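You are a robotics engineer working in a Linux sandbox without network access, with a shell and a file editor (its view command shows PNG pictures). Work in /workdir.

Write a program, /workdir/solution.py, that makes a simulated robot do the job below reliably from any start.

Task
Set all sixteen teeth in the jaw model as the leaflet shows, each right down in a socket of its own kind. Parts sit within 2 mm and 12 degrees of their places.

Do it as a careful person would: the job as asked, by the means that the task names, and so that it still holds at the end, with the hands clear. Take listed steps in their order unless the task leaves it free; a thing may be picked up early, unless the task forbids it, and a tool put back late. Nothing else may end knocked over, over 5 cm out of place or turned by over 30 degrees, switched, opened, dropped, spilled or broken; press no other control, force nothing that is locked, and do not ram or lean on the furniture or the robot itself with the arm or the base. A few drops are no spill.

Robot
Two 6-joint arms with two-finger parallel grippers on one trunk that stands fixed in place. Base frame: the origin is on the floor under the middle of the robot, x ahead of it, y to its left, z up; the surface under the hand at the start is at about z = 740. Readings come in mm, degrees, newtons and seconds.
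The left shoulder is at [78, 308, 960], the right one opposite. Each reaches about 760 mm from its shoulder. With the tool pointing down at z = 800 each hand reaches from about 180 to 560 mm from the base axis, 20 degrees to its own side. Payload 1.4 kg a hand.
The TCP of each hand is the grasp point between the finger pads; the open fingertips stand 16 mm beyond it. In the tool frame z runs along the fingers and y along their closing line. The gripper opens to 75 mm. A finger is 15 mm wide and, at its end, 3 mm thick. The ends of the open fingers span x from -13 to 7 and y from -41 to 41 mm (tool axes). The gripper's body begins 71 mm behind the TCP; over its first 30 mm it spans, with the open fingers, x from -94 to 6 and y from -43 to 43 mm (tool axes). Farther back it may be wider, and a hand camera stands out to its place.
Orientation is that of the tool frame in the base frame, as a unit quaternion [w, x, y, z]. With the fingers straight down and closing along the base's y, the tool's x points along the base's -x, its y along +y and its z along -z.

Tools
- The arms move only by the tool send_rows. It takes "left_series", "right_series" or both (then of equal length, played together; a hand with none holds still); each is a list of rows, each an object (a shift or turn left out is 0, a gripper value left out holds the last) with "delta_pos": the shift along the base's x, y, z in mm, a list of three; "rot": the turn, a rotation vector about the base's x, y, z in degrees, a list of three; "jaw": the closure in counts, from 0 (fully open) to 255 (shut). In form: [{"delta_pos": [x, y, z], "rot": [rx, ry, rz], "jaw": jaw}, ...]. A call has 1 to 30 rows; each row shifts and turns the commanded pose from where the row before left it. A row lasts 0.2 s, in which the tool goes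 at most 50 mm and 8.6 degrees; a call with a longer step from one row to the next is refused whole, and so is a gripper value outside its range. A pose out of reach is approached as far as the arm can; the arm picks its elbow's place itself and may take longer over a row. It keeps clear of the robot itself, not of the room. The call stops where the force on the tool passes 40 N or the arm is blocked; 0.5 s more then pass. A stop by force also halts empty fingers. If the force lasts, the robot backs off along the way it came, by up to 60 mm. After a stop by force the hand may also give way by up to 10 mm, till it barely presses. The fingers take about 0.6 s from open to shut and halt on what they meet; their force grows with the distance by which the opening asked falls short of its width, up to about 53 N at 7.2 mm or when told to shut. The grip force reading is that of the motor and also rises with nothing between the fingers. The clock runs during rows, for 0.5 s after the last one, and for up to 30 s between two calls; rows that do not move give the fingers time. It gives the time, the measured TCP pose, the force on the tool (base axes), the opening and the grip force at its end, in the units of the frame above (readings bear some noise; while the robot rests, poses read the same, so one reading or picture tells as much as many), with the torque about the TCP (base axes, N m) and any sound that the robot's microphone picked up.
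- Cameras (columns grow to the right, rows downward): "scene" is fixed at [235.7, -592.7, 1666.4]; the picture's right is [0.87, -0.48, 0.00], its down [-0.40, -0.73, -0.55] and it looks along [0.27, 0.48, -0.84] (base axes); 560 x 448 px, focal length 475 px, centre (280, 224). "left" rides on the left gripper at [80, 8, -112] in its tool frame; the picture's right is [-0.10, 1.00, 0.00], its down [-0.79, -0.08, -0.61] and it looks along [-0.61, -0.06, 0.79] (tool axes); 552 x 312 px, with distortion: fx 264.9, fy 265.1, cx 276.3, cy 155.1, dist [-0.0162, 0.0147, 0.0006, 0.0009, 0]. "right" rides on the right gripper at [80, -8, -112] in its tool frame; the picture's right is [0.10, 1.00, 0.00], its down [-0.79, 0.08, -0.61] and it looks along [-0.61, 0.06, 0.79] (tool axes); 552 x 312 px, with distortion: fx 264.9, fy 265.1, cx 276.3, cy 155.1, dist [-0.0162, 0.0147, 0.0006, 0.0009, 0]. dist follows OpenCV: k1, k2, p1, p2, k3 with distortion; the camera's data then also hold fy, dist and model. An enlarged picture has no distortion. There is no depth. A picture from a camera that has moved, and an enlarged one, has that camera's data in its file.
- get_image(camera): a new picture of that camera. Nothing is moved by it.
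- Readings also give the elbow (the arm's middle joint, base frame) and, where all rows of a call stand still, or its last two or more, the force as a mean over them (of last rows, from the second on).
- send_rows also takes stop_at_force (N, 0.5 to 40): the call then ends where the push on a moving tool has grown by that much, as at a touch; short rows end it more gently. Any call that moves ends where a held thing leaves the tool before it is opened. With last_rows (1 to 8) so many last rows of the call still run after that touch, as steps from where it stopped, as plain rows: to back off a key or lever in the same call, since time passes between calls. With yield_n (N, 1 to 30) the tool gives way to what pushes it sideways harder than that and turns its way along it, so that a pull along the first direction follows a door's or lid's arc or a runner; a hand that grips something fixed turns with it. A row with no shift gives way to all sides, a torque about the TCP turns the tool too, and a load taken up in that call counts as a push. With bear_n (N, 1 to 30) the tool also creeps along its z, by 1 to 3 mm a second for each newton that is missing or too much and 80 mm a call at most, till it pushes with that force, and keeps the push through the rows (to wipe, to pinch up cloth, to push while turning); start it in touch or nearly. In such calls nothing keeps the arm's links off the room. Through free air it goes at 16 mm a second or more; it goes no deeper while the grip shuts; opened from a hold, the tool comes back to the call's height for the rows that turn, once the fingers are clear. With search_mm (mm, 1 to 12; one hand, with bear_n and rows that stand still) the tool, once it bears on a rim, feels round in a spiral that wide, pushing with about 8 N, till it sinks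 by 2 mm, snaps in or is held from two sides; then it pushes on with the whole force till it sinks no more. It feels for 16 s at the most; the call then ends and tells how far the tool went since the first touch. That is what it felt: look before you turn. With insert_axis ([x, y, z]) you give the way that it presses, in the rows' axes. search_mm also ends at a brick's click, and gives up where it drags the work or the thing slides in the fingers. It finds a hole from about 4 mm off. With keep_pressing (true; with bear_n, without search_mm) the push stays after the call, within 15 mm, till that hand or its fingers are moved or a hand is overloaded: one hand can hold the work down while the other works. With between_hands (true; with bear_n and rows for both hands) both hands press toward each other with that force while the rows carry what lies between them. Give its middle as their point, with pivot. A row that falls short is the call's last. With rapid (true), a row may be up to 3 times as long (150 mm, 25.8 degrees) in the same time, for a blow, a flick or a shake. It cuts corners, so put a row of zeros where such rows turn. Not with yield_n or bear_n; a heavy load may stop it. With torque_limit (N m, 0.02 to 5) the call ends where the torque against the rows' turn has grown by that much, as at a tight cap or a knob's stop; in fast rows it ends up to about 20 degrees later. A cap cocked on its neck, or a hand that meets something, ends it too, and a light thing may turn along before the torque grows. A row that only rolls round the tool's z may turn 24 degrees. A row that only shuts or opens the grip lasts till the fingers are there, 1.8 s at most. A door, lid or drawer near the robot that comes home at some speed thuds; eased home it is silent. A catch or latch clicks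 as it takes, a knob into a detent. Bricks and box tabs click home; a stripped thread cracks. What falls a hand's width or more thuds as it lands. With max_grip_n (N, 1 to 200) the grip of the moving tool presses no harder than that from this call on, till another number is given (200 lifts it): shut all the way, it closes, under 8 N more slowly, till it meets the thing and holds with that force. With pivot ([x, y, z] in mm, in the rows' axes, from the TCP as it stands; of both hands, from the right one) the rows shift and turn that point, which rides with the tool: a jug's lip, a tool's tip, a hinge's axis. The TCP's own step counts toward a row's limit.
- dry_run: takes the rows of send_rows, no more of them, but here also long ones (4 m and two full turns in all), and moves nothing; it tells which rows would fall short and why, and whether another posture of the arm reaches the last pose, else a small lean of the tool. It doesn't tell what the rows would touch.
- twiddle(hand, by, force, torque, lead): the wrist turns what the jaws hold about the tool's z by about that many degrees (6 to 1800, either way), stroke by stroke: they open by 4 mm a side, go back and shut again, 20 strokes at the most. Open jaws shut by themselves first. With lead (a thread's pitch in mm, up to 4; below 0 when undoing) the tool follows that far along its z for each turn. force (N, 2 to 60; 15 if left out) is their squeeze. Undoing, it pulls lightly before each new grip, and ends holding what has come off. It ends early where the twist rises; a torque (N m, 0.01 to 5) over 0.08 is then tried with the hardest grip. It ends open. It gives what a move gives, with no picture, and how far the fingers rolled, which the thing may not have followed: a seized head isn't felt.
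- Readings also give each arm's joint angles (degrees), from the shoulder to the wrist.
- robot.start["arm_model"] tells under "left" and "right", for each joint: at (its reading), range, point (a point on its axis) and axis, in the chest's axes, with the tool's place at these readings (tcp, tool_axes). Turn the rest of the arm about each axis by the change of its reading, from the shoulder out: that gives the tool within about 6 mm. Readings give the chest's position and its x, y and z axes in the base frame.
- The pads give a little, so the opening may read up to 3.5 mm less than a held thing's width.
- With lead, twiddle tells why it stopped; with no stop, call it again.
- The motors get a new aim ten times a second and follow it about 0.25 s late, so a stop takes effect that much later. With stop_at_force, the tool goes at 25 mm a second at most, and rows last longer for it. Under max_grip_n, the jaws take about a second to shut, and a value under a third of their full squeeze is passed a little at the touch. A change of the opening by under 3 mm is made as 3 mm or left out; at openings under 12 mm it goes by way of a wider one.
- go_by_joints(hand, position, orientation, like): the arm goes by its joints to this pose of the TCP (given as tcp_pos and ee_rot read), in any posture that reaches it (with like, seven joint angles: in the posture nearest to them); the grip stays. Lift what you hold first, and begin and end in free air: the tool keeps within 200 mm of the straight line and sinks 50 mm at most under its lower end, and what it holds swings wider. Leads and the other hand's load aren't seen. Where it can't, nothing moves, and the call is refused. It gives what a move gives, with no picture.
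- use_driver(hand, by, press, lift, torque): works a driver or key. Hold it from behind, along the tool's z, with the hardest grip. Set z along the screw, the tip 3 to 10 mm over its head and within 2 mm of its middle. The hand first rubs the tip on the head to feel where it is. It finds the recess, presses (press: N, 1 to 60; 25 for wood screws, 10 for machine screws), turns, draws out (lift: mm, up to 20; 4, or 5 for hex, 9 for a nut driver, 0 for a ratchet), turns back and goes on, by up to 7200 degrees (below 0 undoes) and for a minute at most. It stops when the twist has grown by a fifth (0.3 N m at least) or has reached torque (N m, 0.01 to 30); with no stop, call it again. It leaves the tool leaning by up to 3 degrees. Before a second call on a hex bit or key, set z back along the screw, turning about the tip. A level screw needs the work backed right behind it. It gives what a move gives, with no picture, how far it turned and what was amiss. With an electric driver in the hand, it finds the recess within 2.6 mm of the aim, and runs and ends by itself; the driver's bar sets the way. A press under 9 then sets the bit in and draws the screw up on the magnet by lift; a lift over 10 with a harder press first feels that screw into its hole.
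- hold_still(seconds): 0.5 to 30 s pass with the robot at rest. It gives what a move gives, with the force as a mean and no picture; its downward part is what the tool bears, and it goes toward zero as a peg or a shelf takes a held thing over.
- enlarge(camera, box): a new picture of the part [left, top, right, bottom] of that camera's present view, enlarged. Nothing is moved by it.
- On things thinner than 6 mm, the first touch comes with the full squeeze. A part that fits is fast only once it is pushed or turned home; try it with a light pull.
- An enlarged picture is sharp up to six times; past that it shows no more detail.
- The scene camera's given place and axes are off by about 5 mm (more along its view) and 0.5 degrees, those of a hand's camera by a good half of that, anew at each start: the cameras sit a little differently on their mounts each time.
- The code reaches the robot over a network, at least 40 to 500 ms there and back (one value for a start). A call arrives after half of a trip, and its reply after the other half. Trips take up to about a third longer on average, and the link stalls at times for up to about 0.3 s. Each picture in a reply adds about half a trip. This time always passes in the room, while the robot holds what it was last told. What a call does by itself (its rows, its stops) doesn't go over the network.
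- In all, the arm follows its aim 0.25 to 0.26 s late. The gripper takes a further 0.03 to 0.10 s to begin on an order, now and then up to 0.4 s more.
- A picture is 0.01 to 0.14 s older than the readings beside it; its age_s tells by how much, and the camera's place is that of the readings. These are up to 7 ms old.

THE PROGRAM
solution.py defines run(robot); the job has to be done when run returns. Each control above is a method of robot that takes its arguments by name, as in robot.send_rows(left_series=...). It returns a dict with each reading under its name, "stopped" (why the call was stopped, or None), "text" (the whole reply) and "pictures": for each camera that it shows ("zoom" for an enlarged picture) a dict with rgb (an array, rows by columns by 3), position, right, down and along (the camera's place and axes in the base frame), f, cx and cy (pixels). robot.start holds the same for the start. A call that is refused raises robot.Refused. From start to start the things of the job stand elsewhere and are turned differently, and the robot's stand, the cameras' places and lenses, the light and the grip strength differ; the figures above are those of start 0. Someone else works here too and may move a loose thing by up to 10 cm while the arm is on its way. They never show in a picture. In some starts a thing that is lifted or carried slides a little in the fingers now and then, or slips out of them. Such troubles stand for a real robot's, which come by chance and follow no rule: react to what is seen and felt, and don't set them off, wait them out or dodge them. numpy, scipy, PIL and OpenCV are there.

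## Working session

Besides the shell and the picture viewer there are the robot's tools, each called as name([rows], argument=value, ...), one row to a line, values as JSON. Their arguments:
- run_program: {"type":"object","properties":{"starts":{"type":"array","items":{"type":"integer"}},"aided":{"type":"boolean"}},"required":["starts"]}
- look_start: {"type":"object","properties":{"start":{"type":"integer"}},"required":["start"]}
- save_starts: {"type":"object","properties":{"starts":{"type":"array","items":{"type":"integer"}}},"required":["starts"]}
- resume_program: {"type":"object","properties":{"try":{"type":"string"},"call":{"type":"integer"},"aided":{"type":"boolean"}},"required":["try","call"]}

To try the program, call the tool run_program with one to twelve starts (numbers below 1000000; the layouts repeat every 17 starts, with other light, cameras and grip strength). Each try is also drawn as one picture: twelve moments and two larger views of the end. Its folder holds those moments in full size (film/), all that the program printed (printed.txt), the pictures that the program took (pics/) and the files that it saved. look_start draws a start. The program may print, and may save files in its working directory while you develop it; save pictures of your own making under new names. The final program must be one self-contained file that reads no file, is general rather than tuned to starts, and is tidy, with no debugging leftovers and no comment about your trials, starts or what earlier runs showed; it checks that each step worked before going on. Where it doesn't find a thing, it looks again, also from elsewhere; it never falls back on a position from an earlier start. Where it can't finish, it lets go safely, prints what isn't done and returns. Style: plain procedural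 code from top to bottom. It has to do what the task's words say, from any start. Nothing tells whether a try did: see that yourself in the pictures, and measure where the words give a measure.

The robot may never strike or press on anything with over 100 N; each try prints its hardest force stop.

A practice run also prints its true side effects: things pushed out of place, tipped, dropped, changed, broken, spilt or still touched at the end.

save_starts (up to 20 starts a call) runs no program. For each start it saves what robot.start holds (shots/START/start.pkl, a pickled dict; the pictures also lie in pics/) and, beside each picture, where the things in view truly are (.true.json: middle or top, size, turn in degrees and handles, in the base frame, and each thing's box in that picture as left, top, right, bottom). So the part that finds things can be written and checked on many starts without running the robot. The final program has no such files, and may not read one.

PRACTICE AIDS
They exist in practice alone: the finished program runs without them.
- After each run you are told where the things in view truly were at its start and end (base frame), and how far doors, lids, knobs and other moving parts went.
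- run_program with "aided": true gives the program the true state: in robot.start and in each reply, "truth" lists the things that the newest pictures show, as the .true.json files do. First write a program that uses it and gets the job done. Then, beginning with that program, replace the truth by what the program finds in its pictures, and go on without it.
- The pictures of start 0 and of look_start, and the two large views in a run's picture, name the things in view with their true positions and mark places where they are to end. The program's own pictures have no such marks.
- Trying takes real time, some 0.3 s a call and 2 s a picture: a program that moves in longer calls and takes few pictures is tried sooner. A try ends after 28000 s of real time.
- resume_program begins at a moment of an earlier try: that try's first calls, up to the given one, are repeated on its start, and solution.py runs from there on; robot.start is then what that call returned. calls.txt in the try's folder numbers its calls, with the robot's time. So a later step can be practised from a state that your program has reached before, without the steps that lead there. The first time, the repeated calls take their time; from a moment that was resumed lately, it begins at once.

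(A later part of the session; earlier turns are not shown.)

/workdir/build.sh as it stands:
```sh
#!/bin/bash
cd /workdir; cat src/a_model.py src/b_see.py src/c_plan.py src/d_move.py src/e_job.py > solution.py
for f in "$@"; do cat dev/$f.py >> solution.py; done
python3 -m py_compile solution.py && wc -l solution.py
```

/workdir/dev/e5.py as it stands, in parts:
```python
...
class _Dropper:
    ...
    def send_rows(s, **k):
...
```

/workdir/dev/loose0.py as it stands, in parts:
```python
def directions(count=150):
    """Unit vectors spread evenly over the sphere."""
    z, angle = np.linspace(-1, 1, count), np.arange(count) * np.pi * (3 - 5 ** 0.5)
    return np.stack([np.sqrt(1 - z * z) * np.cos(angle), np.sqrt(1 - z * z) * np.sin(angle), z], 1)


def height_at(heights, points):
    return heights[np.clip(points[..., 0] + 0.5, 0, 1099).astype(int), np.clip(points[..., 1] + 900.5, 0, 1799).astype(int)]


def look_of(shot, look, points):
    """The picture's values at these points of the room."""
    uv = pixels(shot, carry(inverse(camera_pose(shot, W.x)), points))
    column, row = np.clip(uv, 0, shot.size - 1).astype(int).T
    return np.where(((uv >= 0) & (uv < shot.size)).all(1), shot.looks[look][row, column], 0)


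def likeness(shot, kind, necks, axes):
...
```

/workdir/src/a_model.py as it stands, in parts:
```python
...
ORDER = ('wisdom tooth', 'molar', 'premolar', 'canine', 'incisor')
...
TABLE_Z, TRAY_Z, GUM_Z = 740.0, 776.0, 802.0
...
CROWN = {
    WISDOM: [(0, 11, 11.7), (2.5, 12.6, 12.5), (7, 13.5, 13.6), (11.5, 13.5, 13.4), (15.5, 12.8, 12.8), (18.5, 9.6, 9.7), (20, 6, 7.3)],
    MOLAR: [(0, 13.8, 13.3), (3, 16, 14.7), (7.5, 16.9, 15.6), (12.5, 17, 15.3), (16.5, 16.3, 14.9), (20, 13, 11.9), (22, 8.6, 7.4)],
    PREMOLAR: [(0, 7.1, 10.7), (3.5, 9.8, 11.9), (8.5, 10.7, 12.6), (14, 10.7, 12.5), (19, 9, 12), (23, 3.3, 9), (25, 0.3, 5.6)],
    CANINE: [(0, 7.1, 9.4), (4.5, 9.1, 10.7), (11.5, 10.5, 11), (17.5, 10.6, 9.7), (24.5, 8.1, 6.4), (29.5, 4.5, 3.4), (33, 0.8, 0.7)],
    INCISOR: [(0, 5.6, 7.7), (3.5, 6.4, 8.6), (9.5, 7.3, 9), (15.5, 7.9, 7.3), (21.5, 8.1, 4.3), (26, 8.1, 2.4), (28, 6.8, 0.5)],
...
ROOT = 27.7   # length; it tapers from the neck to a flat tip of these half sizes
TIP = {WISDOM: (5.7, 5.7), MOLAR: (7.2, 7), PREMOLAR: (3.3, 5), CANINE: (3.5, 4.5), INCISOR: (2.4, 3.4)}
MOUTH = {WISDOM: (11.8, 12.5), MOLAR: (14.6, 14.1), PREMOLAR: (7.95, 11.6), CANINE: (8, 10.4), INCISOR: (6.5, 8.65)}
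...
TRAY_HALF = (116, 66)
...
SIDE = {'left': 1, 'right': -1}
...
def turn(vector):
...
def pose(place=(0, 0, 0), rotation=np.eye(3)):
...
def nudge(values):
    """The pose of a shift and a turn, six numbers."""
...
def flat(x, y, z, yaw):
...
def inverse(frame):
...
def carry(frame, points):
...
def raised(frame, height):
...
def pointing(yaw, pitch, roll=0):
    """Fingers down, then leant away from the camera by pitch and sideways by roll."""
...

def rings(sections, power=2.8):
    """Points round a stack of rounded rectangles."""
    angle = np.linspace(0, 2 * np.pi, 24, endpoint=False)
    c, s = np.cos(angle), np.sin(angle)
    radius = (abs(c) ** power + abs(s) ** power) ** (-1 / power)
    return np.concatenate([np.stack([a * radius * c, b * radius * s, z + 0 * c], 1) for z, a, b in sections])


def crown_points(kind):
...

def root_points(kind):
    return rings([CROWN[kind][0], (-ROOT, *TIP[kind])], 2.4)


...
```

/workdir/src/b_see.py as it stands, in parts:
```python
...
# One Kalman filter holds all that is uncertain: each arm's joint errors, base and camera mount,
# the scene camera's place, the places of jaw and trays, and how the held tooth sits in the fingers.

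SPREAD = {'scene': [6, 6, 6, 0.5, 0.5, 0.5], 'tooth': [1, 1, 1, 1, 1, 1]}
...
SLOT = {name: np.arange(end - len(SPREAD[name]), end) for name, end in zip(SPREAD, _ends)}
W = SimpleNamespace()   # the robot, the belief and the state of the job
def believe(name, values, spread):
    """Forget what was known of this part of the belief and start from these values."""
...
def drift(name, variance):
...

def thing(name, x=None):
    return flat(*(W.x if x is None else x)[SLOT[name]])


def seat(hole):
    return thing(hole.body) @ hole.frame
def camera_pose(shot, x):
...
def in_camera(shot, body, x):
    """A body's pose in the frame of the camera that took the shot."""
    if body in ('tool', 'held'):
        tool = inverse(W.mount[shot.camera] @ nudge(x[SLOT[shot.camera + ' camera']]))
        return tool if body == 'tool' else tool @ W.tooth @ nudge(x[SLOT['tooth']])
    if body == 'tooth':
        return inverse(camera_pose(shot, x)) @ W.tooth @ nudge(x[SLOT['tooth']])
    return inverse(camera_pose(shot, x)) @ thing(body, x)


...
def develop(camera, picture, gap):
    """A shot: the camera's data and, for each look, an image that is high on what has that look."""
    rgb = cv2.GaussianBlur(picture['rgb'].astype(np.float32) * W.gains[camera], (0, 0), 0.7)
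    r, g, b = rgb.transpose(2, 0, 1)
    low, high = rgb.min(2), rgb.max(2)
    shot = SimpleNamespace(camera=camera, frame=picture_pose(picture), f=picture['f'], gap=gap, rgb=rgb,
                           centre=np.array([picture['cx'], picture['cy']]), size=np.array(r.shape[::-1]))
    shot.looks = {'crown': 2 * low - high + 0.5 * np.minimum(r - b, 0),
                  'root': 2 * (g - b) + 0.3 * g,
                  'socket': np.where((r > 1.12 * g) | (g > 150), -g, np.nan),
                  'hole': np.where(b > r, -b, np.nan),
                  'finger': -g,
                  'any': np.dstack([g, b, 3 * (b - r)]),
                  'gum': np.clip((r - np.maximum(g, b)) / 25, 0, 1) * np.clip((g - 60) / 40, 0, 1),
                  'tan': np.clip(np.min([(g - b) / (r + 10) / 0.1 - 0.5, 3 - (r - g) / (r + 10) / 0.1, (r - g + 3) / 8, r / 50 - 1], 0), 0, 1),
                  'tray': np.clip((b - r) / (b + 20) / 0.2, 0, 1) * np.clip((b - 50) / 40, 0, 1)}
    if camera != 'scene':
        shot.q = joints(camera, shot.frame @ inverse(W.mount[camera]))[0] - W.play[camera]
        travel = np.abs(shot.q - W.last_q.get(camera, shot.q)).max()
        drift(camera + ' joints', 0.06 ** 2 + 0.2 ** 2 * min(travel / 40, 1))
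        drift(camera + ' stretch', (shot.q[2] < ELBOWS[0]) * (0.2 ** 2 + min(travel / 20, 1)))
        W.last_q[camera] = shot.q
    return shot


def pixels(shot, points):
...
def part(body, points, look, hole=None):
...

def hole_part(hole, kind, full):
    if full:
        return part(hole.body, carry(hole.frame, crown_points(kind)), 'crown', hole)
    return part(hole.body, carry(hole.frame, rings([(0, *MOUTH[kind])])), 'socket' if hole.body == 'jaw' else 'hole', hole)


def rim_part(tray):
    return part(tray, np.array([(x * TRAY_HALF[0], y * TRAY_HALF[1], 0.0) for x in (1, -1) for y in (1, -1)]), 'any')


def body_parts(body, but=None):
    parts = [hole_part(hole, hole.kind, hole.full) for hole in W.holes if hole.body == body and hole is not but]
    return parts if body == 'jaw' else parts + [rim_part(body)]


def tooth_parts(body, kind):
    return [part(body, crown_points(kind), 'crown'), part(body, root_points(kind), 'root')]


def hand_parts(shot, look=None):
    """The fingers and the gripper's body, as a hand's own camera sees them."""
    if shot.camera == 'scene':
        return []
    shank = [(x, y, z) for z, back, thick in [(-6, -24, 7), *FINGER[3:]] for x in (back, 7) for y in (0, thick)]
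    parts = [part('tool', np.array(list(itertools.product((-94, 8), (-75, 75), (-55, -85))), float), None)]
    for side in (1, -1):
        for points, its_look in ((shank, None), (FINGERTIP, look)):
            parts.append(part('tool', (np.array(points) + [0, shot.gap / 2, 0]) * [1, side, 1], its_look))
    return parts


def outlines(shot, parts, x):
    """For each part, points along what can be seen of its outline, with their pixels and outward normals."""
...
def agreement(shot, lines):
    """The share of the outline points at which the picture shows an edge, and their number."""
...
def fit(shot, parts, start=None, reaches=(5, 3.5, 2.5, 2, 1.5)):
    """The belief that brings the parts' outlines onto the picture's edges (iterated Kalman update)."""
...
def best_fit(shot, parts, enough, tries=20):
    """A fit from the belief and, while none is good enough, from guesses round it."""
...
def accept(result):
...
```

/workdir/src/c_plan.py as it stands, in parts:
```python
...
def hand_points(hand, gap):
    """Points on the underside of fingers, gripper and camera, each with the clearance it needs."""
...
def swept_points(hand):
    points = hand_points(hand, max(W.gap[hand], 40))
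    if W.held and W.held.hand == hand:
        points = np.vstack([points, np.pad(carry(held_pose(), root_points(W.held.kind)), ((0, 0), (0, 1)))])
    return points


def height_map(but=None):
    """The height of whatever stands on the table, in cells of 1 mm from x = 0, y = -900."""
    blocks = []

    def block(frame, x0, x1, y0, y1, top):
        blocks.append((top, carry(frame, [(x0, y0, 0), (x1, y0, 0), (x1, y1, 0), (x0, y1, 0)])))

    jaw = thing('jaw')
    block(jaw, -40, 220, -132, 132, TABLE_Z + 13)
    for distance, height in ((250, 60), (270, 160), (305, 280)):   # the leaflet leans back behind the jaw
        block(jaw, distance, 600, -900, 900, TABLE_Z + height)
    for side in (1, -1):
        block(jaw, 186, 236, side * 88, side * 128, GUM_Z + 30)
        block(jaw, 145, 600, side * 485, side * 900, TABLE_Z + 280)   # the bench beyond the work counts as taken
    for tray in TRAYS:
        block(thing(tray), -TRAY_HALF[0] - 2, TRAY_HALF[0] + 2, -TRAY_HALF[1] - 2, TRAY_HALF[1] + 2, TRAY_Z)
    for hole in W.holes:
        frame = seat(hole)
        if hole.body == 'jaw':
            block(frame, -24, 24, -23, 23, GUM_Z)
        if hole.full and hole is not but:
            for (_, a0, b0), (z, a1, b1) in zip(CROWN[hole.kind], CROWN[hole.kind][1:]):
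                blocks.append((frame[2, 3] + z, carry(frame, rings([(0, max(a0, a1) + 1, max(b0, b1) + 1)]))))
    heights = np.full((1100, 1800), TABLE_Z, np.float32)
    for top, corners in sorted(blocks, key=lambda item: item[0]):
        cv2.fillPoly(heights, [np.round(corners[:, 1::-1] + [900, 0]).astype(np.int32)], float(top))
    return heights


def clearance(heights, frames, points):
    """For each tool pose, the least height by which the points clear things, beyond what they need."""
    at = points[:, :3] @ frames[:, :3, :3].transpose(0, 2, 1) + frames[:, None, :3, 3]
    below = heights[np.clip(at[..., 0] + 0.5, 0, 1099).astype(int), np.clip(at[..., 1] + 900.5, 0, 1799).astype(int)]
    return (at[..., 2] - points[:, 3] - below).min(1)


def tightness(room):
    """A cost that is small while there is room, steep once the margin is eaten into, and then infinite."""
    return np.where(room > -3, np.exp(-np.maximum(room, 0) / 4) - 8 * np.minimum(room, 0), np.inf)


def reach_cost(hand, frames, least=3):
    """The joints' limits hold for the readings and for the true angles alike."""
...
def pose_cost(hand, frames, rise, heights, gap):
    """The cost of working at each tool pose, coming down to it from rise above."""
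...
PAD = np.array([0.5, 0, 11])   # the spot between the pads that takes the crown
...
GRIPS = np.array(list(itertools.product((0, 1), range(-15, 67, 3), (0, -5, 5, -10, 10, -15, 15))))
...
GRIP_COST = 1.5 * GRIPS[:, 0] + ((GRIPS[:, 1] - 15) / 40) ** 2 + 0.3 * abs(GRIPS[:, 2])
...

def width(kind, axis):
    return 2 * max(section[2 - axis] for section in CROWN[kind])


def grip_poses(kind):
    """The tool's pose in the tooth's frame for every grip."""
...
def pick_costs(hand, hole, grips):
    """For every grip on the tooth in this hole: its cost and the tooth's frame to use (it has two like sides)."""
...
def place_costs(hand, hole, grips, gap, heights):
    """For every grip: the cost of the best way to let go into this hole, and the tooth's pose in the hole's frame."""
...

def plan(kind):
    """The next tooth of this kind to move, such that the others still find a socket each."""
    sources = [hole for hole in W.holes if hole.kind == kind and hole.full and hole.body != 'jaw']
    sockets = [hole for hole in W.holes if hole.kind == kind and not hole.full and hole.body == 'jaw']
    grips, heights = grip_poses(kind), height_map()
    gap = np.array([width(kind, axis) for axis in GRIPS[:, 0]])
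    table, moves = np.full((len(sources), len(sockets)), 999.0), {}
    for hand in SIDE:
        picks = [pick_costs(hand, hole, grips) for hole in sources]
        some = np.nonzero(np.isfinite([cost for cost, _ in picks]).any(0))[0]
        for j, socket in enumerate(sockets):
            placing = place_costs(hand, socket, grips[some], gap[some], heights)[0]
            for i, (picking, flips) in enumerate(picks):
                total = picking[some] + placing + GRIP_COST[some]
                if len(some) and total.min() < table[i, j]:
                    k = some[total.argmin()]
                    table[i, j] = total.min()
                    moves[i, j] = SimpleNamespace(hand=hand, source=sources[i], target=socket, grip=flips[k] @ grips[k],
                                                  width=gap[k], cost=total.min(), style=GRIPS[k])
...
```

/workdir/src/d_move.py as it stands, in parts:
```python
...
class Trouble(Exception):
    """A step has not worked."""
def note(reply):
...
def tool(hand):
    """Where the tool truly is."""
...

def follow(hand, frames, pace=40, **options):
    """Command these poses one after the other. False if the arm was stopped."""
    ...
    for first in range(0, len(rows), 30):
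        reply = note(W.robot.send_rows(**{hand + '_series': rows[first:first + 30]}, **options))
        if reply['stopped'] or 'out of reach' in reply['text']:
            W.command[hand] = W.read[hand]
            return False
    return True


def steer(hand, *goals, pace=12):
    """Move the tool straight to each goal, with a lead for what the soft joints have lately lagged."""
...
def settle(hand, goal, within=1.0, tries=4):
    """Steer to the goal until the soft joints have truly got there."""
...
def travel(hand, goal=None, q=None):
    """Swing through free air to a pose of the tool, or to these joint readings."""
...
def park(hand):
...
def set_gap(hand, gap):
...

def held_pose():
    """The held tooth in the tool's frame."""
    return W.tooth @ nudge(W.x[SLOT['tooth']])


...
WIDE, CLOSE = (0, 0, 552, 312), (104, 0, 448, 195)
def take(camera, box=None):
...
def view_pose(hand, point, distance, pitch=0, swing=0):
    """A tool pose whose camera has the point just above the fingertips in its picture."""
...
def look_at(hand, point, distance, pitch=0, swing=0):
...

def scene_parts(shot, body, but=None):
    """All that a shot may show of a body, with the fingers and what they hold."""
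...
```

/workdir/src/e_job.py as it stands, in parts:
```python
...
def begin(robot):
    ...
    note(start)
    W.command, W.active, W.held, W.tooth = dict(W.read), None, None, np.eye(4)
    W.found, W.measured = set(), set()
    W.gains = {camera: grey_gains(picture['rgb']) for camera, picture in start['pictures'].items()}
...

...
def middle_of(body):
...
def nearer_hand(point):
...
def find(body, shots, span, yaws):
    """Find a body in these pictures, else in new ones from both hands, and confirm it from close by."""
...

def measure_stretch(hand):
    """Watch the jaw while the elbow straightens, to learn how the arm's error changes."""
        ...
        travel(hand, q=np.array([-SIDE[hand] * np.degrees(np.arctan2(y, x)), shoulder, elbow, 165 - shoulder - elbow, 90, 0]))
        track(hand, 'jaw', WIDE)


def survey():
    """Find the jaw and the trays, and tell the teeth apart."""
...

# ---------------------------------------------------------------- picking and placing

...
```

View /workdir/pics/m.png

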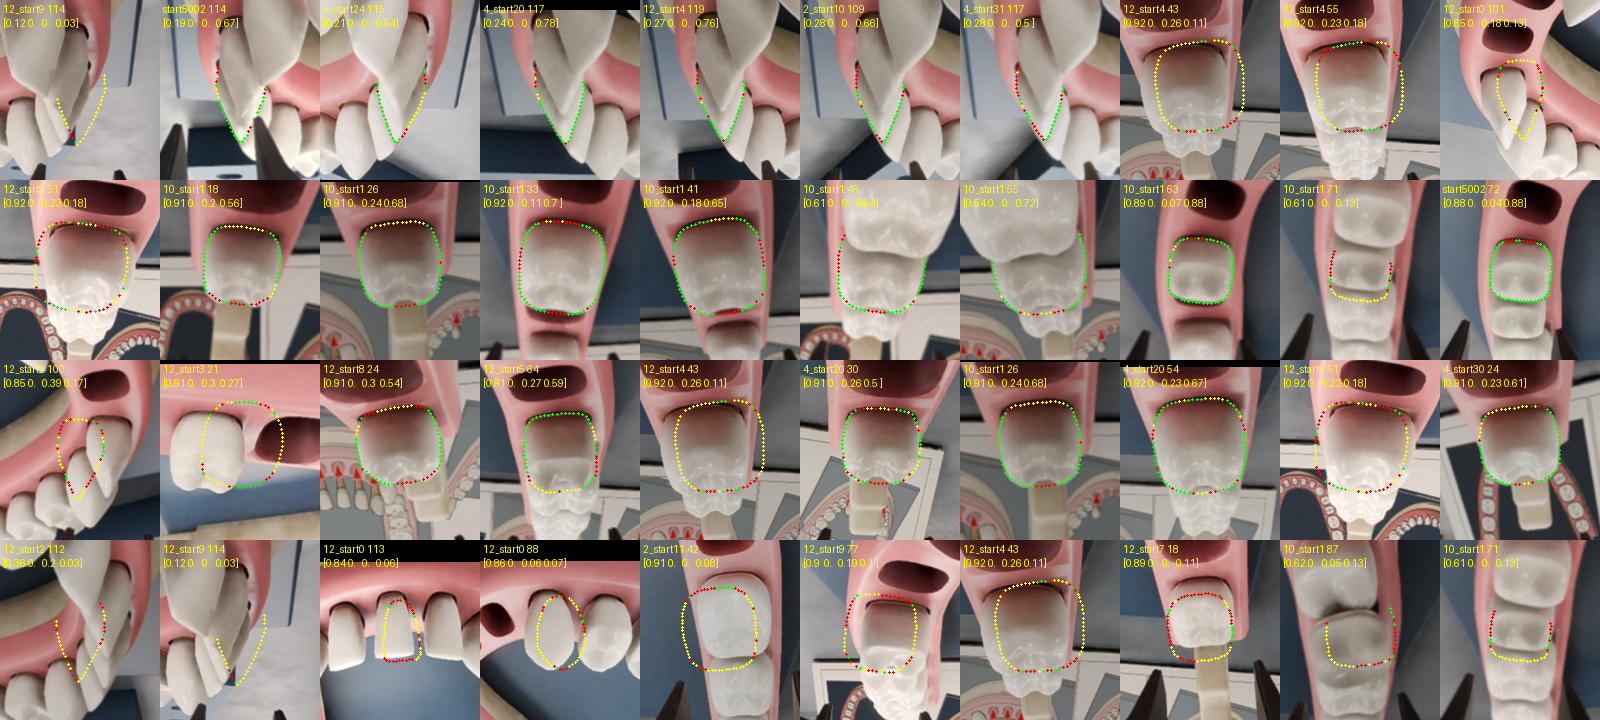

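```bash
cd /workdir && cp -r src dev/src_v1 && python3 - <<'E'
import re
# ---- a_model
s=open('src/a_model.py').read()
s=s.replace('''def root_points(kind):
    return rings([CROWN[kind][0], (-ROOT, *TIP[kind])], 2.4)
''','''def root_points(kind, length=ROOT):
    neck = np.array(CROWN[kind][0])
    return rings([neck, neck + (np.array([-ROOT, *TIP[kind]]) - neck) * length / ROOT], 2.4)


def tooth_points(kind):
    return np.vstack([crown_points(kind), root_points(kind)])


def width(kind, axis):
    """Across the row of teeth (axis 0) or along it (axis 1)."""
    return 2 * max(section[2 - axis] for section in CROWN[kind])
''')
s=s.replace('''def rings(sections''','''def directions(count=150):
    """Unit vectors spread evenly over the sphere."""
    z, angle = np.linspace(-0.99, 0.99, count), np.arange(count) * np.pi * (3 - 5 ** 0.5)
    return np.stack([np.sqrt(1 - z * z) * np.cos(angle), np.sqrt(1 - z * z) * np.sin(angle), z], 1)


def rings(sections''')
open('src/a_model.py','w').write(s)

# ---- b_see
s=open('src/b_see.py').read()
s=s.replace('''def thing(name, x=None):
    return flat(*(W.x if x is None else x)[SLOT[name]])
''','''def thing(name, x=None):
    """The pose of jaw, tray or loose tooth in the room; of a held tooth, in the tool's frame."""
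    values = (W.x if x is None else x)[SLOT[name]]
    return W.tooth @ nudge(values) if name == 'tooth' else flat(*values)
''')
s=s.replace('''tool @ W.tooth @ nudge(x[SLOT['tooth']])
    if body == 'tooth':
        return inverse(camera_pose(shot, x)) @ W.tooth @ nudge(x[SLOT['tooth']])
''','''tool @ thing('tooth', x)
''')
s=s.replace("the places of jaw and trays, and how the held tooth sits in the fingers.","the places of jaw and trays, and the pose of one tooth, held or lying loose.")
old=s[s.index("def hole_part("):s.index("def hand_parts(")]
new='''def hole_part(hole, kind, full):
    if full:
        return part(hole.body, carry(hole.frame, crown_points(kind)), 'crown', hole)
    return part(hole.body, carry(hole.frame, rings([(0, *MOUTH[kind])])), 'socket' if hole.body == 'jaw' else 'hole', hole)


def rim_part(tray):
    return part(tray, np.array([(x * TRAY_HALF[0], y * TRAY_HALF[1], 0.0) for x in (1, -1) for y in (1, -1)]), 'any')


def tooth_parts(body, kind, root=ROOT):
    return [part(body, crown_points(kind), 'crown')] + [part(body, root_points(kind, root), 'root')] * (root > 0)


def cover(parts):
    return [part(p.body, p.points, None) for p in parts]


def body_parts(body):
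    if body == 'tooth':
        crowns = [hole_part(hole, hole.kind, True) for hole in W.holes if hole.full]
        return tooth_parts(body, W.loose.kind, W.loose.root) + cover(crowns)
    parts = [hole_part(hole, hole.kind, hole.full) for hole in W.holes if hole.body == body]
    return parts if body == 'jaw' else parts + [rim_part(body)]


'''
s=s.replace(old,new)
s=s.replace("""                  'tan': np.clip(""","""                  'bare root': (g - b > 0.2 * (r + 10)) & (r > 60),
                  'tan': np.clip(""")
open('src/b_see.py','w').write(s)

# ---- c_plan
s=open('src/c_plan.py').read()
s=s.replace("carry(held_pose(), root_points","carry(thing('tooth'), root_points")
s=s.replace('''    heights = np.full((1100, 1800)''','''    if W.loose and W.loose is not but:
        points = carry(thing('tooth'), tooth_points(W.loose.kind))
        blocks.append((points[:, 2].max(), cv2.convexHull(points[:, :2].astype(np.float32))[:, 0]))
    heights = np.full((1100, 1800)''')
old=s[s.index("def clearance("):s.index("def tightness(")]
new='''def height_at(heights, points):
    return heights[np.clip(points[..., 0] + 0.5, 0, 1099).astype(int), np.clip(points[..., 1] + 900.5, 0, 1799).astype(int)]


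def clearance(heights, frames, points):
    """For each tool pose, the least height by which the points clear things, beyond what they need."""
    at = points[:, :3] @ frames[:, :3, :3].transpose(0, 2, 1) + frames[:, None, :3, 3]
    return (at[..., 2] - points[:, 3] - height_at(heights, at)).min(1)


'''
s=s.replace(old,new)
s=s.replace('''def width(kind, axis):
    return 2 * max(section[2 - axis] for section in CROWN[kind])


''','')
old=s[s.index("def plan(kind)"):]
new='''def holes_of(kind, in_jaw, full):
    return [hole for hole in W.holes if hole.kind == kind and (hole.body == 'jaw') == in_jaw and hole.full == full]


def best_move(kind, sources, targets):
    """The next move from a source to a target, such that the other sources still find a target each."""
    grips, heights = grip_poses(kind), height_map(W.loose)
    gap = np.array([width(kind, axis) for axis in GRIPS[:, 0]])
    table, moves = np.full((len(sources), len(targets)), 999.0), {}
    for hand in SIDE:
        picks = [pick_costs(hand, hole, grips) for hole in sources]
        some = np.nonzero(np.isfinite([cost for cost, _ in picks]).any(0))[0]
        for j, target in enumerate(targets):
            placing = place_costs(hand, target, grips[some], gap[some], heights)[0]
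            for i, (picking, flips) in enumerate(picks):
                total = picking[some] + placing + GRIP_COST[some]
                if len(some) and total.min() < table[i, j]:
                    k = some[total.argmin()]
                    table[i, j] = total.min()
                    moves[i, j] = SimpleNamespace(hand=hand, source=sources[i], target=target, grip=flips[k] @ grips[k],
                                                  opening=gap[k] + 10, width=gap[k], cost=total.min())
    pairs = [pair for pair in zip(*linear_sum_assignment(table)) if pair in moves]
    return min((moves[pair] for pair in pairs), key=lambda move: move.cost - 10 * move.target.frame[0, 3], default=None)


# Turns of the tool in the room for gripping a loose tooth anyhow, and for laying one down.
ATTITUDES = np.array(list(itertools.product(range(0, 360, 15), range(-30, 51, 10), (0, -15, 15, -30, 30))))
TURNS = np.array([pointing(*attitude) for attitude in ATTITUDES])


def laying_costs(hand, kind, tooth):
    """Tool poses that put a tooth, held so, on a free spot of the table, and their costs. Its root should face the arm."""
    heights, shoulder = height_map(W.loose), np.array([60, SIDE[hand] * 300, TABLE_Z])
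    spots = np.array([(x, SIDE[hand] * y, TABLE_Z) for x in (340, 370) for y in range(0, 401, 20)])
    room = cv2.distanceTransform((heights <= TABLE_Z).astype(np.uint8), cv2.DIST_L2, 3)
    spot = spots[np.argmin(3 * np.maximum(90 - height_at(room, spots), 0) + np.linalg.norm(spots - shoulder, axis=1) + abs(spots[:, 1]) / 2)]
    frames = np.array([pose(spot - rotation @ tooth[:3, 3], rotation) for rotation in TURNS[ATTITUDES[:, 2] == 0]])
    points = np.vstack([hand_points(hand, 40)[:24], np.pad(carry(tooth, tooth_points(kind)), ((0, 0), (0, 1)))])
    frames[:, 2, 3] += 3 - clearance(np.full_like(heights, TABLE_Z), frames, points)
    axes = frames[:, :3, :3] @ tooth[:3, 2]
    askew = np.arccos(np.clip(axes @ (spot - shoulder) / np.linalg.norm(spot - shoulder), -1, 1))
    return frames, pose_cost(hand, frames, 60, heights, 50) + 4 * askew + 20 * (axes[:, 2] - 0.15) ** 2


def fetching_move(loose):
    """A grip on a loose tooth that is good enough to lay it down better."""
    frame, heights, moves = seat(loose), height_map(loose), []
    points = carry(frame, tooth_points(loose.kind))
    lengthwise = (TURNS[:, :, 1] @ frame[:3, 2]) ** 2
    middles = frame[:3, 3] + np.outer(10 - 10 * lengthwise ** 2, frame[:3, 2])
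    spans = np.einsum('kpi,ki->kp', points - middles[:, None], TURNS[:, :, 1])
    middles += TURNS[:, :, 1] * ((spans.max(1) + spans.min(1)) / 2)[:, None]
    openings = np.minimum(4 * np.ceil((np.ptp(spans, axis=1) + 8 + abs(ATTITUDES[:, 2]) / 4) / 4), 75)
    base = 12 * lengthwise * (1 - lengthwise) + 3 * lengthwise + abs(ATTITUDES[:, 2]) / 8
    for hand, lift, opening in itertools.product(SIDE, (0, 3), np.unique(openings)):
        own = np.nonzero(openings == opening)[0]
        frames = np.array([pose(middles[k] + [0, 0, lift] - TURNS[k] @ PAD, TURNS[k]) for k in own])
        costs = base[own] + lift / 3 + pose_cost(hand, frames, 45, heights, opening)
        moves += [SimpleNamespace(hand=hand, source=loose, target=None, grip=inverse(frame) @ goal, opening=opening, width=None, cost=cost)
                  for goal, cost in zip(frames, costs) if np.isfinite(cost)]
    moves = sorted(moves, key=lambda move: move.cost)[:30]
    return min(moves, key=lambda move: move.cost + laying_costs(move.hand, loose.kind, inverse(move.grip))[1].min() / 2, default=None)


def plan(kind):
    """What to move next: a loose tooth first, and by way of a tray or the table where no grip leads to a socket."""
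    sources = [W.loose] if W.loose else holes_of(kind, False, True)
    if not sources:
        return None
    return (best_move(kind, sources, holes_of(kind, True, False)) or best_move(kind, sources, holes_of(kind, False, False))
            or W.loose and fetching_move(W.loose))
'''
s=s.replace(old,new)
open('src/c_plan.py','w').write(s)

# ---- d_move
s=open('src/d_move.py').read()
s=s.replace('''        if reply['stopped'] or 'out of reach' in reply['text']:
            W.command[hand] = W.read[hand]
            return False
    return True
''','''        stopped = reply['stopped'] or 'out of reach' in reply['text']
        dropped = W.held and W.held.hand == hand and (W.gap[hand] < 7 or 'left the tool' in reply['text'])
        if stopped or dropped:
            W.command[hand] = W.read[hand]
        if dropped:
            W.held, W.astray = None, tool(hand)[:3, 3]
            raise Trouble('the tooth slipped from the fingers')
        if stopped:
            return False
    return True
''')
s=s.replace("def follow(hand, frames, pace=40, **options):","def follow(hand, frames, pace=40):").replace("rows[first:first + 30]}, **options))","rows[first:first + 30]}))")
s=s.replace('''def held_pose():
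    """The held tooth in the tool's frame."""
    return W.tooth @ nudge(W.x[SLOT['tooth']])
''','''def let_go(hand, rise):
    """Open the fingers a little and draw them up."""
    set_gap(hand, W.gap[hand] + 7)
    W.held = None
    steer(hand, raised(tool(hand), rise), pace=8)
''')
old=s[s.index("def scene_parts("):]
new='''def scene_parts(shot, body):
    """All that a shot may show of a body, with the fingers and what they hold."""
    holding = W.held and W.held.hand == shot.camera
    return body_parts(body) + hand_parts(shot) + (cover(tooth_parts('held', W.held.kind)) if holding else [])


def refresh(shot, body, tries=20):
    """Correct the belief by what the shot shows of a body. False if the two do not match."""
    result = best_fit(shot, scene_parts(shot, body), 0.65, tries)
    if result.share >= 0.5:
        accept(result)
    return result.share >= 0.5


def track(hand, body, box):
    shot = take(hand, box)
    if not refresh(shot, body):
        W.unsure = body
        raise Trouble('the ' + body + ' is not where it was')
    return shot
'''
s=s.replace(old,new)
open('src/d_move.py','w').write(s)
E
python3 - <<'E'
s=open('/workdir/src/e_job.py').read()
head=s[:s.index("# ---------------------------------------------------------------- picking and placing")]
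head=head.replace("""    W.command, W.active, W.held, W.tooth = dict(W.read), None, None, np.eye(4)
""","""    W.command, W.tooth = dict(W.read), np.eye(4)
    W.active = W.held = W.loose = W.astray = W.unsure = None
""")
head=head.replace("""        track(hand, 'jaw', WIDE)
""","""        refresh(take(hand, WIDE), 'jaw')
""")
head=head.replace('''def measure_stretch(hand):''','''def find_again(hand, body):
    """Find the jaw or a tray that has been moved."""
    drift(hand + ' joints', 0.5 ** 2)
    drift(hand + ' stretch', 4 ** 2)
    shot = look_at(hand, middle_of(body), 420, 10)
    find(body, [shot], 150, W.x[SLOT[body]][3] + np.arange(-45, 46, 3))


def measure_stretch(hand):''')
tail='''# ---------------------------------------------------------------- finding a tooth that is astray

def look_of(shot, look, points):
    """The picture's values at these points of the room."""
    uv = pixels(shot, carry(inverse(camera_pose(shot, W.x)), points))
    column, row = np.clip(uv, 0, shot.size - 1).astype(int).T
    return np.where(((uv >= 0) & (uv < shot.size)).all(1), shot.looks[look][row, column], 0)


def likeness(shot, kind, necks, axes):
    """How much the picture looks like a tooth, a tan root and a bright crown, for each neck and axis."""
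    side = np.cross(axes, necks - camera_pose(shot, W.x)[:3, 3])
    side /= np.linalg.norm(side, axis=1, keepdims=True) + 1e-9
    height, neck, half = CROWN[kind][-1][0], max(CROWN[kind][0][1:]), width(kind, 0) / 2

    def at(look, *spots):
        return np.sort([look_of(shot, look, necks + along * axes + across * side) for along, across in spots], 0)

    core = [(height * share, half * across) for share, across in ((0.15, 0), (0.4, 0.45), (0.4, -0.45), (0.7, 0))]
    halo = [(height * share, way * (half + 4)) for share in (0.2, 0.6) for way in (1, -1)] + [(height + 6, 0)]
    root = at('tan', (-23, 0), (-14, 0), (-5, neck / 3), (-5, -neck / 3)).mean(0)
    crown = np.clip((at('crown', *core)[:3].mean(0) - at('crown', *halo)[2:].mean(0)) / 40, 0, 1)
    stray = at('tan', (-ROOT - 6, 0), (-20, neck + 1), (-20, -neck - 1), (-8, neck + 4), (-8, -neck - 4)).mean(0)
    return np.minimum(root, crown) + 0.2 * (root + crown) - 0.7 * stray - at('tan', *core).mean(0) - at('gum', *core).mean(0)


def resting_points(shot):
    """Places just over the table, and over what stands on it, that the camera can see."""
    heights, points = height_map(), np.mgrid[200:800:4, -700:700:4, 0:1].reshape(3, -1).T.astype(float)
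    points[:, 2] = height_at(heights, points) + 9
    sight = camera_pose(shot, W.x)[:3, 3] - points
    rays = points + np.linspace(20, 70, 8)[:, None, None] * sight / sight[:, 2:]
    return points[(points[:, 2] < GUM_Z + 12) & (height_at(heights, rays) < rays[..., 2] + 10).all(0)]


def free_guesses(shots, kind, points, apart):
    """The likeliest poses of a tooth with the middle of its root at one of the points, and the root's length."""
    points = points[np.min([look_of(shot, 'tan', points) for shot in shots], 0) > 0.3]
    axes = np.tile(directions(), (len(points), 1))
    necks = np.repeat(points, len(directions()), 0) + ROOT / 2 * axes
    scores = np.mean([likeness(shot, kind, necks, axes) for shot in shots], 0) - 0.2 * abs(axes[:, 2] - 0.15)
    guesses = []
    while len(scores) and scores.max() > 0.3 and len(guesses) < 12:
        k = scores.argmax()
        level = np.cross((0, 0, 1), axes[k]) / np.hypot(*axes[k][:2])
        frame = pose(necks[k], np.column_stack([level, np.cross(axes[k], level), axes[k]]))
        guesses += [(frame @ flat(0, 0, 0, roll), ROOT) for roll in (0, 90)]
        scores[np.linalg.norm(necks - necks[k], axis=1) + 20 * np.linalg.norm(axes - axes[k], axis=1) < apart] = 0
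    return guesses


def hole_guesses(shots, point):
    """Poses of a tooth standing in an empty hole near the point that shows something bright, and what shows of its root."""
    guesses = []
    for hole in W.holes:
        crown = carry(seat(hole), [(0, 0, 8)])
        bright = [look_of(shot, 'crown', crown)[0] > 70 or look_of(shot, 'tan', crown)[0] > 0.5 for shot in shots]
        if not hole.full and all(bright) and np.linalg.norm((crown[0] - point)[:2]) < 150:
            guesses += [(raised(seat(hole), height), height) for height in (0, 8, 16)]
    return guesses


def fit_loose(shots, kind, guesses):
    """The best of the guesses at a loose tooth, each fitted to the shots in turn; the belief stays as it was."""
    before, best = (W.x, W.cov), SimpleNamespace(share=0)
    others = np.array([carry(seat(hole), (0, 0, 10)) for hole in W.holes if hole.full] + [(0, 0, 0)])
    for W.tooth, root in guesses:
        W.x, W.cov = before[0].copy(), before[1].copy()
        W.loose, shares = SimpleNamespace(body='tooth', kind=kind, frame=np.eye(4), full=True, root=root), []
        believe('tooth', 0, [6, 6, 6, 15, 15, 15] if root == ROOT else [3, 3, 4, 10, 10, 15])
        for shot in shots:
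            drift('tooth', 0.7 ** 2)
            result = fit(shot, scene_parts(shot, 'tooth'), None, (8, 5, 3.5, 2.5, 2, 1.5))
            W.x, W.cov = result.x, result.cov
            shares.append(result.share * min(result.count / 35, 1))
        crown = carry(thing('tooth'), (0, 0, 10))
        if np.mean(shares) > best.share and np.linalg.norm(others - crown, axis=1).min() > 12:
            best = SimpleNamespace(share=np.mean(shares), x=W.x, cov=W.cov, tooth=W.tooth, loose=W.loose, place=thing('tooth')[:3, 3])
    (W.x, W.cov), W.loose = before, None
    return best


def rest_loose():
    """Where crown or root of the loose tooth come close to what is under them, they lie on it."""
    heights = height_map(W.loose)
    for points in (crown_points(W.loose.kind), root_points(W.loose.kind)[24:]):
        lowest = points[[carry(thing('tooth'), points)[:, 2].argmin()]]
        at = carry(thing('tooth'), lowest)[0]
        if abs(at[2] - height_at(heights, at)) < 7:
            slope = np.array([carry(thing('tooth', W.x + step), lowest)[0, 2] - at[2] for step in np.eye(len(W.x))])
            gain = W.cov @ slope / (slope @ W.cov @ slope + 0.5 ** 2)
            W.x, W.cov = W.x + gain * (height_at(heights, at) - at[2]), W.cov - np.outer(gain, slope @ W.cov)


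def look_for_tooth(point, distance, pitch=0, swing=0):
    """A shot of the point from whichever hand can take it, fitted to the nearest of jaw and trays; or None."""
    for hand in sorted(SIDE, key=lambda hand: hand != nearer_hand(point)):
        if view_pose(hand, point, distance, pitch, swing) is not None:
            set_gap(hand, 75)
            shot = look_at(hand, point, distance, pitch, swing)
            refresh(shot, min(W.found, key=lambda body: np.linalg.norm(middle_of(body) - point)), 4)
            return shot
    return None


def measure_tooth(kind, place):
    """Look closely from two sides at what may be the tooth. True if it is; it then counts as loose, or as in its hole."""
    shots = []
    for pitch, swing in ((0, -30), (15, 35)):
        shot = look_for_tooth(place, 230, pitch, swing)
        if shot:
            shots.append(shot)
            seen = fit_loose([shot], kind, free_guesses([shot], kind, resting_points(shot), 40) + hole_guesses([shot], place))
            place = seen.place if seen.share > 0.6 else place
    points = place + np.mgrid[-44:45:4, -44:45:4, -32:33:4].reshape(3, -1).T
    seen = shots and fit_loose(shots, kind, free_guesses(shots, kind, points, 14) + hole_guesses(shots, place))
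    if not seen or seen.share < 0.5:
        return False
    W.x, W.cov, W.tooth, W.loose, W.astray = seen.x, seen.cov, seen.tooth, seen.loose, None
    for hole in W.holes:
        off = inverse(seat(hole)) @ thing('tooth')
        if hole.kind == kind and not hole.full and np.linalg.norm(off[:3, 3]) < 4 and abs(off[0, 0]) > 0.9 and off[2, 2] > 0.97:
            hole.full = True
            hole.full = hole.body != 'jaw' or is_seated(hole, shots)
            W.loose = None if hole.full else W.loose
            return True
    if W.loose.root == ROOT:
        rest_loose()
    return True


def find_tooth(kind):
    """Search the table for the tooth that is astray, beginning where it was last."""
    last, tried = np.append(W.astray[:2], TRAY_Z), [np.zeros(3)]
    others = [np.array([x, y, TRAY_Z]) for x in (340, 480, 620) for y in np.linspace(-450, 450, 5)]
    others += [carry(thing('jaw'), (x, y, -40)) for x, y in ((60, 0), (150, 0), (130, 130), (130, -130))]
    for point in [last] + sorted(others, key=lambda point: np.linalg.norm(point - last)):
        shot = look_for_tooth(point, 330)
        if shot:
            seen = fit_loose([shot], kind, free_guesses([shot], kind, resting_points(shot), 40) + hole_guesses([shot], point))
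            if seen.share > 0.55 and sum(np.linalg.norm(tried - seen.place, axis=1) < 25) < 2:
                tried.append(seen.place)
                if measure_tooth(kind, seen.place):
                    return True
    return False


# ---------------------------------------------------------------- checking seats

def looks_seated(shot, hole):
    """Whether the shot shows this socket's crown where it belongs, and nothing of its root."""
    parts = scene_parts(shot, 'jaw')
    lines = [line for line in outlines(shot, parts, W.x) if line.part.hole is hole]
    if not lines or lines[0].share < 0.25:
        return False
    points = carry(seat(hole), crown_points(hole.kind) * [0.7, 0.7, 0.4] + [0, 0, 2])
    return agreement(shot, lines)[0] > 0.35 and look_of(shot, 'bare root', points).mean() < 0.03


def is_seated(hole, shots):
    """Judge by these shots and, while they leave a doubt, by closer ones from other sides."""
    more = (look_for_tooth(seat(hole)[:3, 3], 200, 20, swing) for swing in (0, -45, 45))
    return any(shot and looks_seated(shot, hole) for shot in itertools.chain(shots, more))


def check_seat(hole, shots):
    if not is_seated(hole, shots):
        hole.full, W.astray = False, seat(hole)[:3, 3]
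    return hole.full


# ---------------------------------------------------------------- picking and placing

def see_held(shot, rolls=(0,)):
    """Find how the tooth sits in the fingers. It may have slid, or be rolled otherwise than was thought."""
    parts, best = tooth_parts('held', W.held.kind) + hand_parts(shot), None
    options = [(W.tooth, [1, 0.7, 1, 2, 2, 1], 0)] + [(W.tooth @ flat(0, 0, 0, roll), [4, 1, 4, 4, 7, 4], 0.15) for roll in rolls]
    for W.tooth, spread, handicap in options:
        believe('tooth', 0, spread)
        result = best_fit(shot, parts, 0.6, 1 + 5 * (handicap > 0))
        across = np.ptp(carry(thing('tooth', result.x), crown_points(W.held.kind))[:, 1])
        result.score = agreement(shot, [line for line in result.lines if line.part.look == 'root'])[0]
        result.score -= handicap + 0.15 * max(abs(across - 1.4 - W.gap[shot.camera]) - 0.7, 0)
        if best is None or result.score > best.score:
            best, best.tooth = result, thing('tooth', result.x) if handicap else W.tooth
            best.x[SLOT['tooth']] *= not handicap
    W.tooth = best.tooth
    accept(best)


def staging(hand, goal, point):
    """A pose near the goal, with room round it, from which the hand's camera has the point well in its picture."""
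    back = goal[:3, :3] @ [1, 0, -1] * [1, 1, 0]
    back /= np.linalg.norm(back)
    options = np.array(list(itertools.product(range(0, 150, 15), (-15, 0, 15, 45), (0, 7, 14, 21))))
    frames = np.array([pose(goal[:3, 3] + distance * back + [0, 0, up], turn(tilt * np.cross(back, (0, 0, 1))) @ goal[:3, :3])
                       for distance, up, tilt in options])
    seen = np.array([carry(inverse(frame @ W.mount[hand]), point) for frame in frames])
    room = clearance(cv2.dilate(height_map(), np.ones((17, 17))), frames, swept_points(hand))
    costs = (abs(options) @ [1 / 60, 1 / 15, 1 / 7] + reach_cost(hand, frames, 5) + np.maximum(12 - room, 0)
             + 30 * np.maximum(-0.3 - seen[:, 1] / seen[:, 2], 0))
    return frames[costs.argmin()]


def pick(move):
    hand, hole = move.hand, move.source

    def goal(height):
        return raised(seat(hole) @ move.grip, height)

    set_gap(hand, move.opening)
    travel(hand, staging(hand, goal(55), seat(hole)[:3, 3]))
    track(hand, hole.body, WIDE)
    steer(hand, goal(44), goal(26))
    track(hand, hole.body, CLOSE)
    settle(hand, goal(24), 1.5)
    hole.full, W.astray = False, seat(hole)[:3, 3]
    steer(hand, goal(1))
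    settle(hand, goal(0))
    note(W.robot.send_rows(**{hand + '_series': [{'jaw': 255}]}, max_grip_n=25))
    if W.gap[hand] < 9 or move.width and abs(W.gap[hand] - move.width + 1) > (6 if W.loose else 3):
        raise Trouble('the fingers did not close on the tooth')
    W.tooth, rolls = inverse(tool(hand)) @ seat(hole), (0, 90) if W.loose else (0,)
    W.tooth[1, 3] -= carry(W.tooth, (0, 0, 10))[1] * bool(move.width)
    W.held, W.loose, W.astray = SimpleNamespace(hand=hand, kind=hole.kind, target=move.target), None, None
    believe('tooth', 0, SPREAD['tooth'])
    steer(hand, raised(tool(hand), 44), pace=8)
    if move.target:
        see_held(take(hand, CLOSE), rolls)


def insert(hand, hole, release):
    """Lower the held tooth into the hole until it is at the pose of release, and let go."""
    lift = np.linalg.norm(release[:3, 3])

    def goal(height, aside=(0, 0)):
        return seat(hole) @ pose((*aside, 0)) @ release @ pose((0, 0, height - lift)) @ inverse(thing('tooth'))

    def left():
        return tool(hand)[2, 3] - goal(lift)[2, 3]

    travel(hand, staging(hand, goal(80), seat(hole)[:3, 3]))
    track(hand, hole.body, WIDE)
    steer(hand, goal(68), goal(40))
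    for aside in ((0, 0), (0, 0), (3, 0), (-3, 0), (0, 3), (0, -3)):
        for _ in range(3):
            before = goal(34)[:2, 3] - tool(hand)[:2, 3]
            see_held(track(hand, hole.body, CLOSE))
            correction = np.linalg.norm(goal(34)[:2, 3] - tool(hand)[:2, 3] - before)
            settle(hand, goal(34, aside))
            if correction < 3:
                break
        if steer(hand, goal(33, aside), goal(lift, aside), pace=6) and left() < 11:
            settle(hand, goal(lift), 2, 1)
        if left() < 6:
            hole.full = True
            let_go(hand, 42)
            return
        steer(hand, goal(40))
    W.held.target = None
    raise Trouble('the tooth does not go in')


def lay_down(hand):
    """Lay the held tooth on the table, to be gripped anew."""
    frames, costs = laying_costs(hand, W.held.kind, thing('tooth'))
    if np.isinf(costs.min()):
        raise Trouble('there is no place to lay the tooth down')
    goal = frames[costs.argmin()]
    travel(hand, raised(goal, 80))
    steer(hand, raised(goal, 6))
    settle(hand, goal, 2, 2)
    W.astray = carry(goal @ thing('tooth'), (0, 0, 0))
    let_go(hand, 60)


def place():
    """Put the held tooth in its planned hole; failing that in a tray, or on the table."""
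    hand, heights = W.held.hand, height_map()
    for hole in [W.held.target] + holes_of(W.held.kind, False, False) if W.held.target else []:
        cost, release = place_costs(hand, hole, inverse(thing('tooth'))[None], np.array([W.gap[hand]]), heights)
        if np.isfinite(cost[0]):
            insert(hand, hole, release[0])
            shot = take(hand, CLOSE)
            if hole.body == 'jaw' and not check_seat(hole, [shot] * refresh(shot, 'jaw')):
                raise Trouble('the tooth is not right down in its socket')
            return
    lay_down(hand)


# ---------------------------------------------------------------- the job

def back_off():
    """After trouble: get the hand clear, and forget what has come into doubt."""
    hand = W.active
    if W.loose:
        W.astray, W.loose = thing('tooth')[:3, 3], None
    if not W.held:
        set_gap(hand, W.gap[hand] + 10)
    if tool(hand)[2, 3] < GUM_Z + 70:
        steer(hand, raised(tool(hand), min(GUM_Z + 80 - tool(hand)[2, 3], 70)))


def set_teeth(kind):
    """Fill all sockets of this kind."""
    for _ in range(20):
        if not holes_of(kind, True, False):
            return True
        try:
            if W.unsure in W.found:
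                find_again(W.active, W.unsure)
            W.unsure = None
            if W.held:
                place()
            elif W.astray is not None and not W.loose:
                if not find_tooth(kind):
                    return False
            elif move := plan(kind):
                pick(move)
                place()
            else:
                return False
        except Trouble as trouble:
            print(f'{kind}: {trouble}')
            back_off()
    return not holes_of(kind, True, False)


def inspect_jaw():
    """Look the jaw over from both sides, and set again any tooth that is not right."""
    shots = [look_for_tooth(carry(thing('jaw'), (70, side * 60, 0)), 270, 20) for side in (1, -1)]
    for hole in W.holes:
        if hole.body == 'jaw' and not check_seat(hole, shots) and not set_teeth(hole.kind):
            return


def finish():
    """Put down what is held and take the hands away."""
    if W.held:
        lay_down(W.held.hand)
    if W.active:
        park(W.active)


def run(robot):
    begin(robot)
    try:
        survey()
        if all(set_teeth(kind) for kind in ORDER):
            inspect_jaw()
    except (Trouble, robot.Refused) as trouble:
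        print('Stopped:', trouble)
    try:
        finish()
    except (Trouble, robot.Refused) as trouble:
        print('The hands are not clear:', trouble)
    missing = [f'{len(holes_of(kind, True, False))} x {kind}' for kind in ORDER if holes_of(kind, True, False)]
    print('Not set: ' + ', '.join(missing) if missing else 'All sixteen teeth are set.')
'''
open('/workdir/src/e_job.py','w').write(head+tail)
E
cd /workdir && ./build.sh
```

```text
1363 solution.py
```

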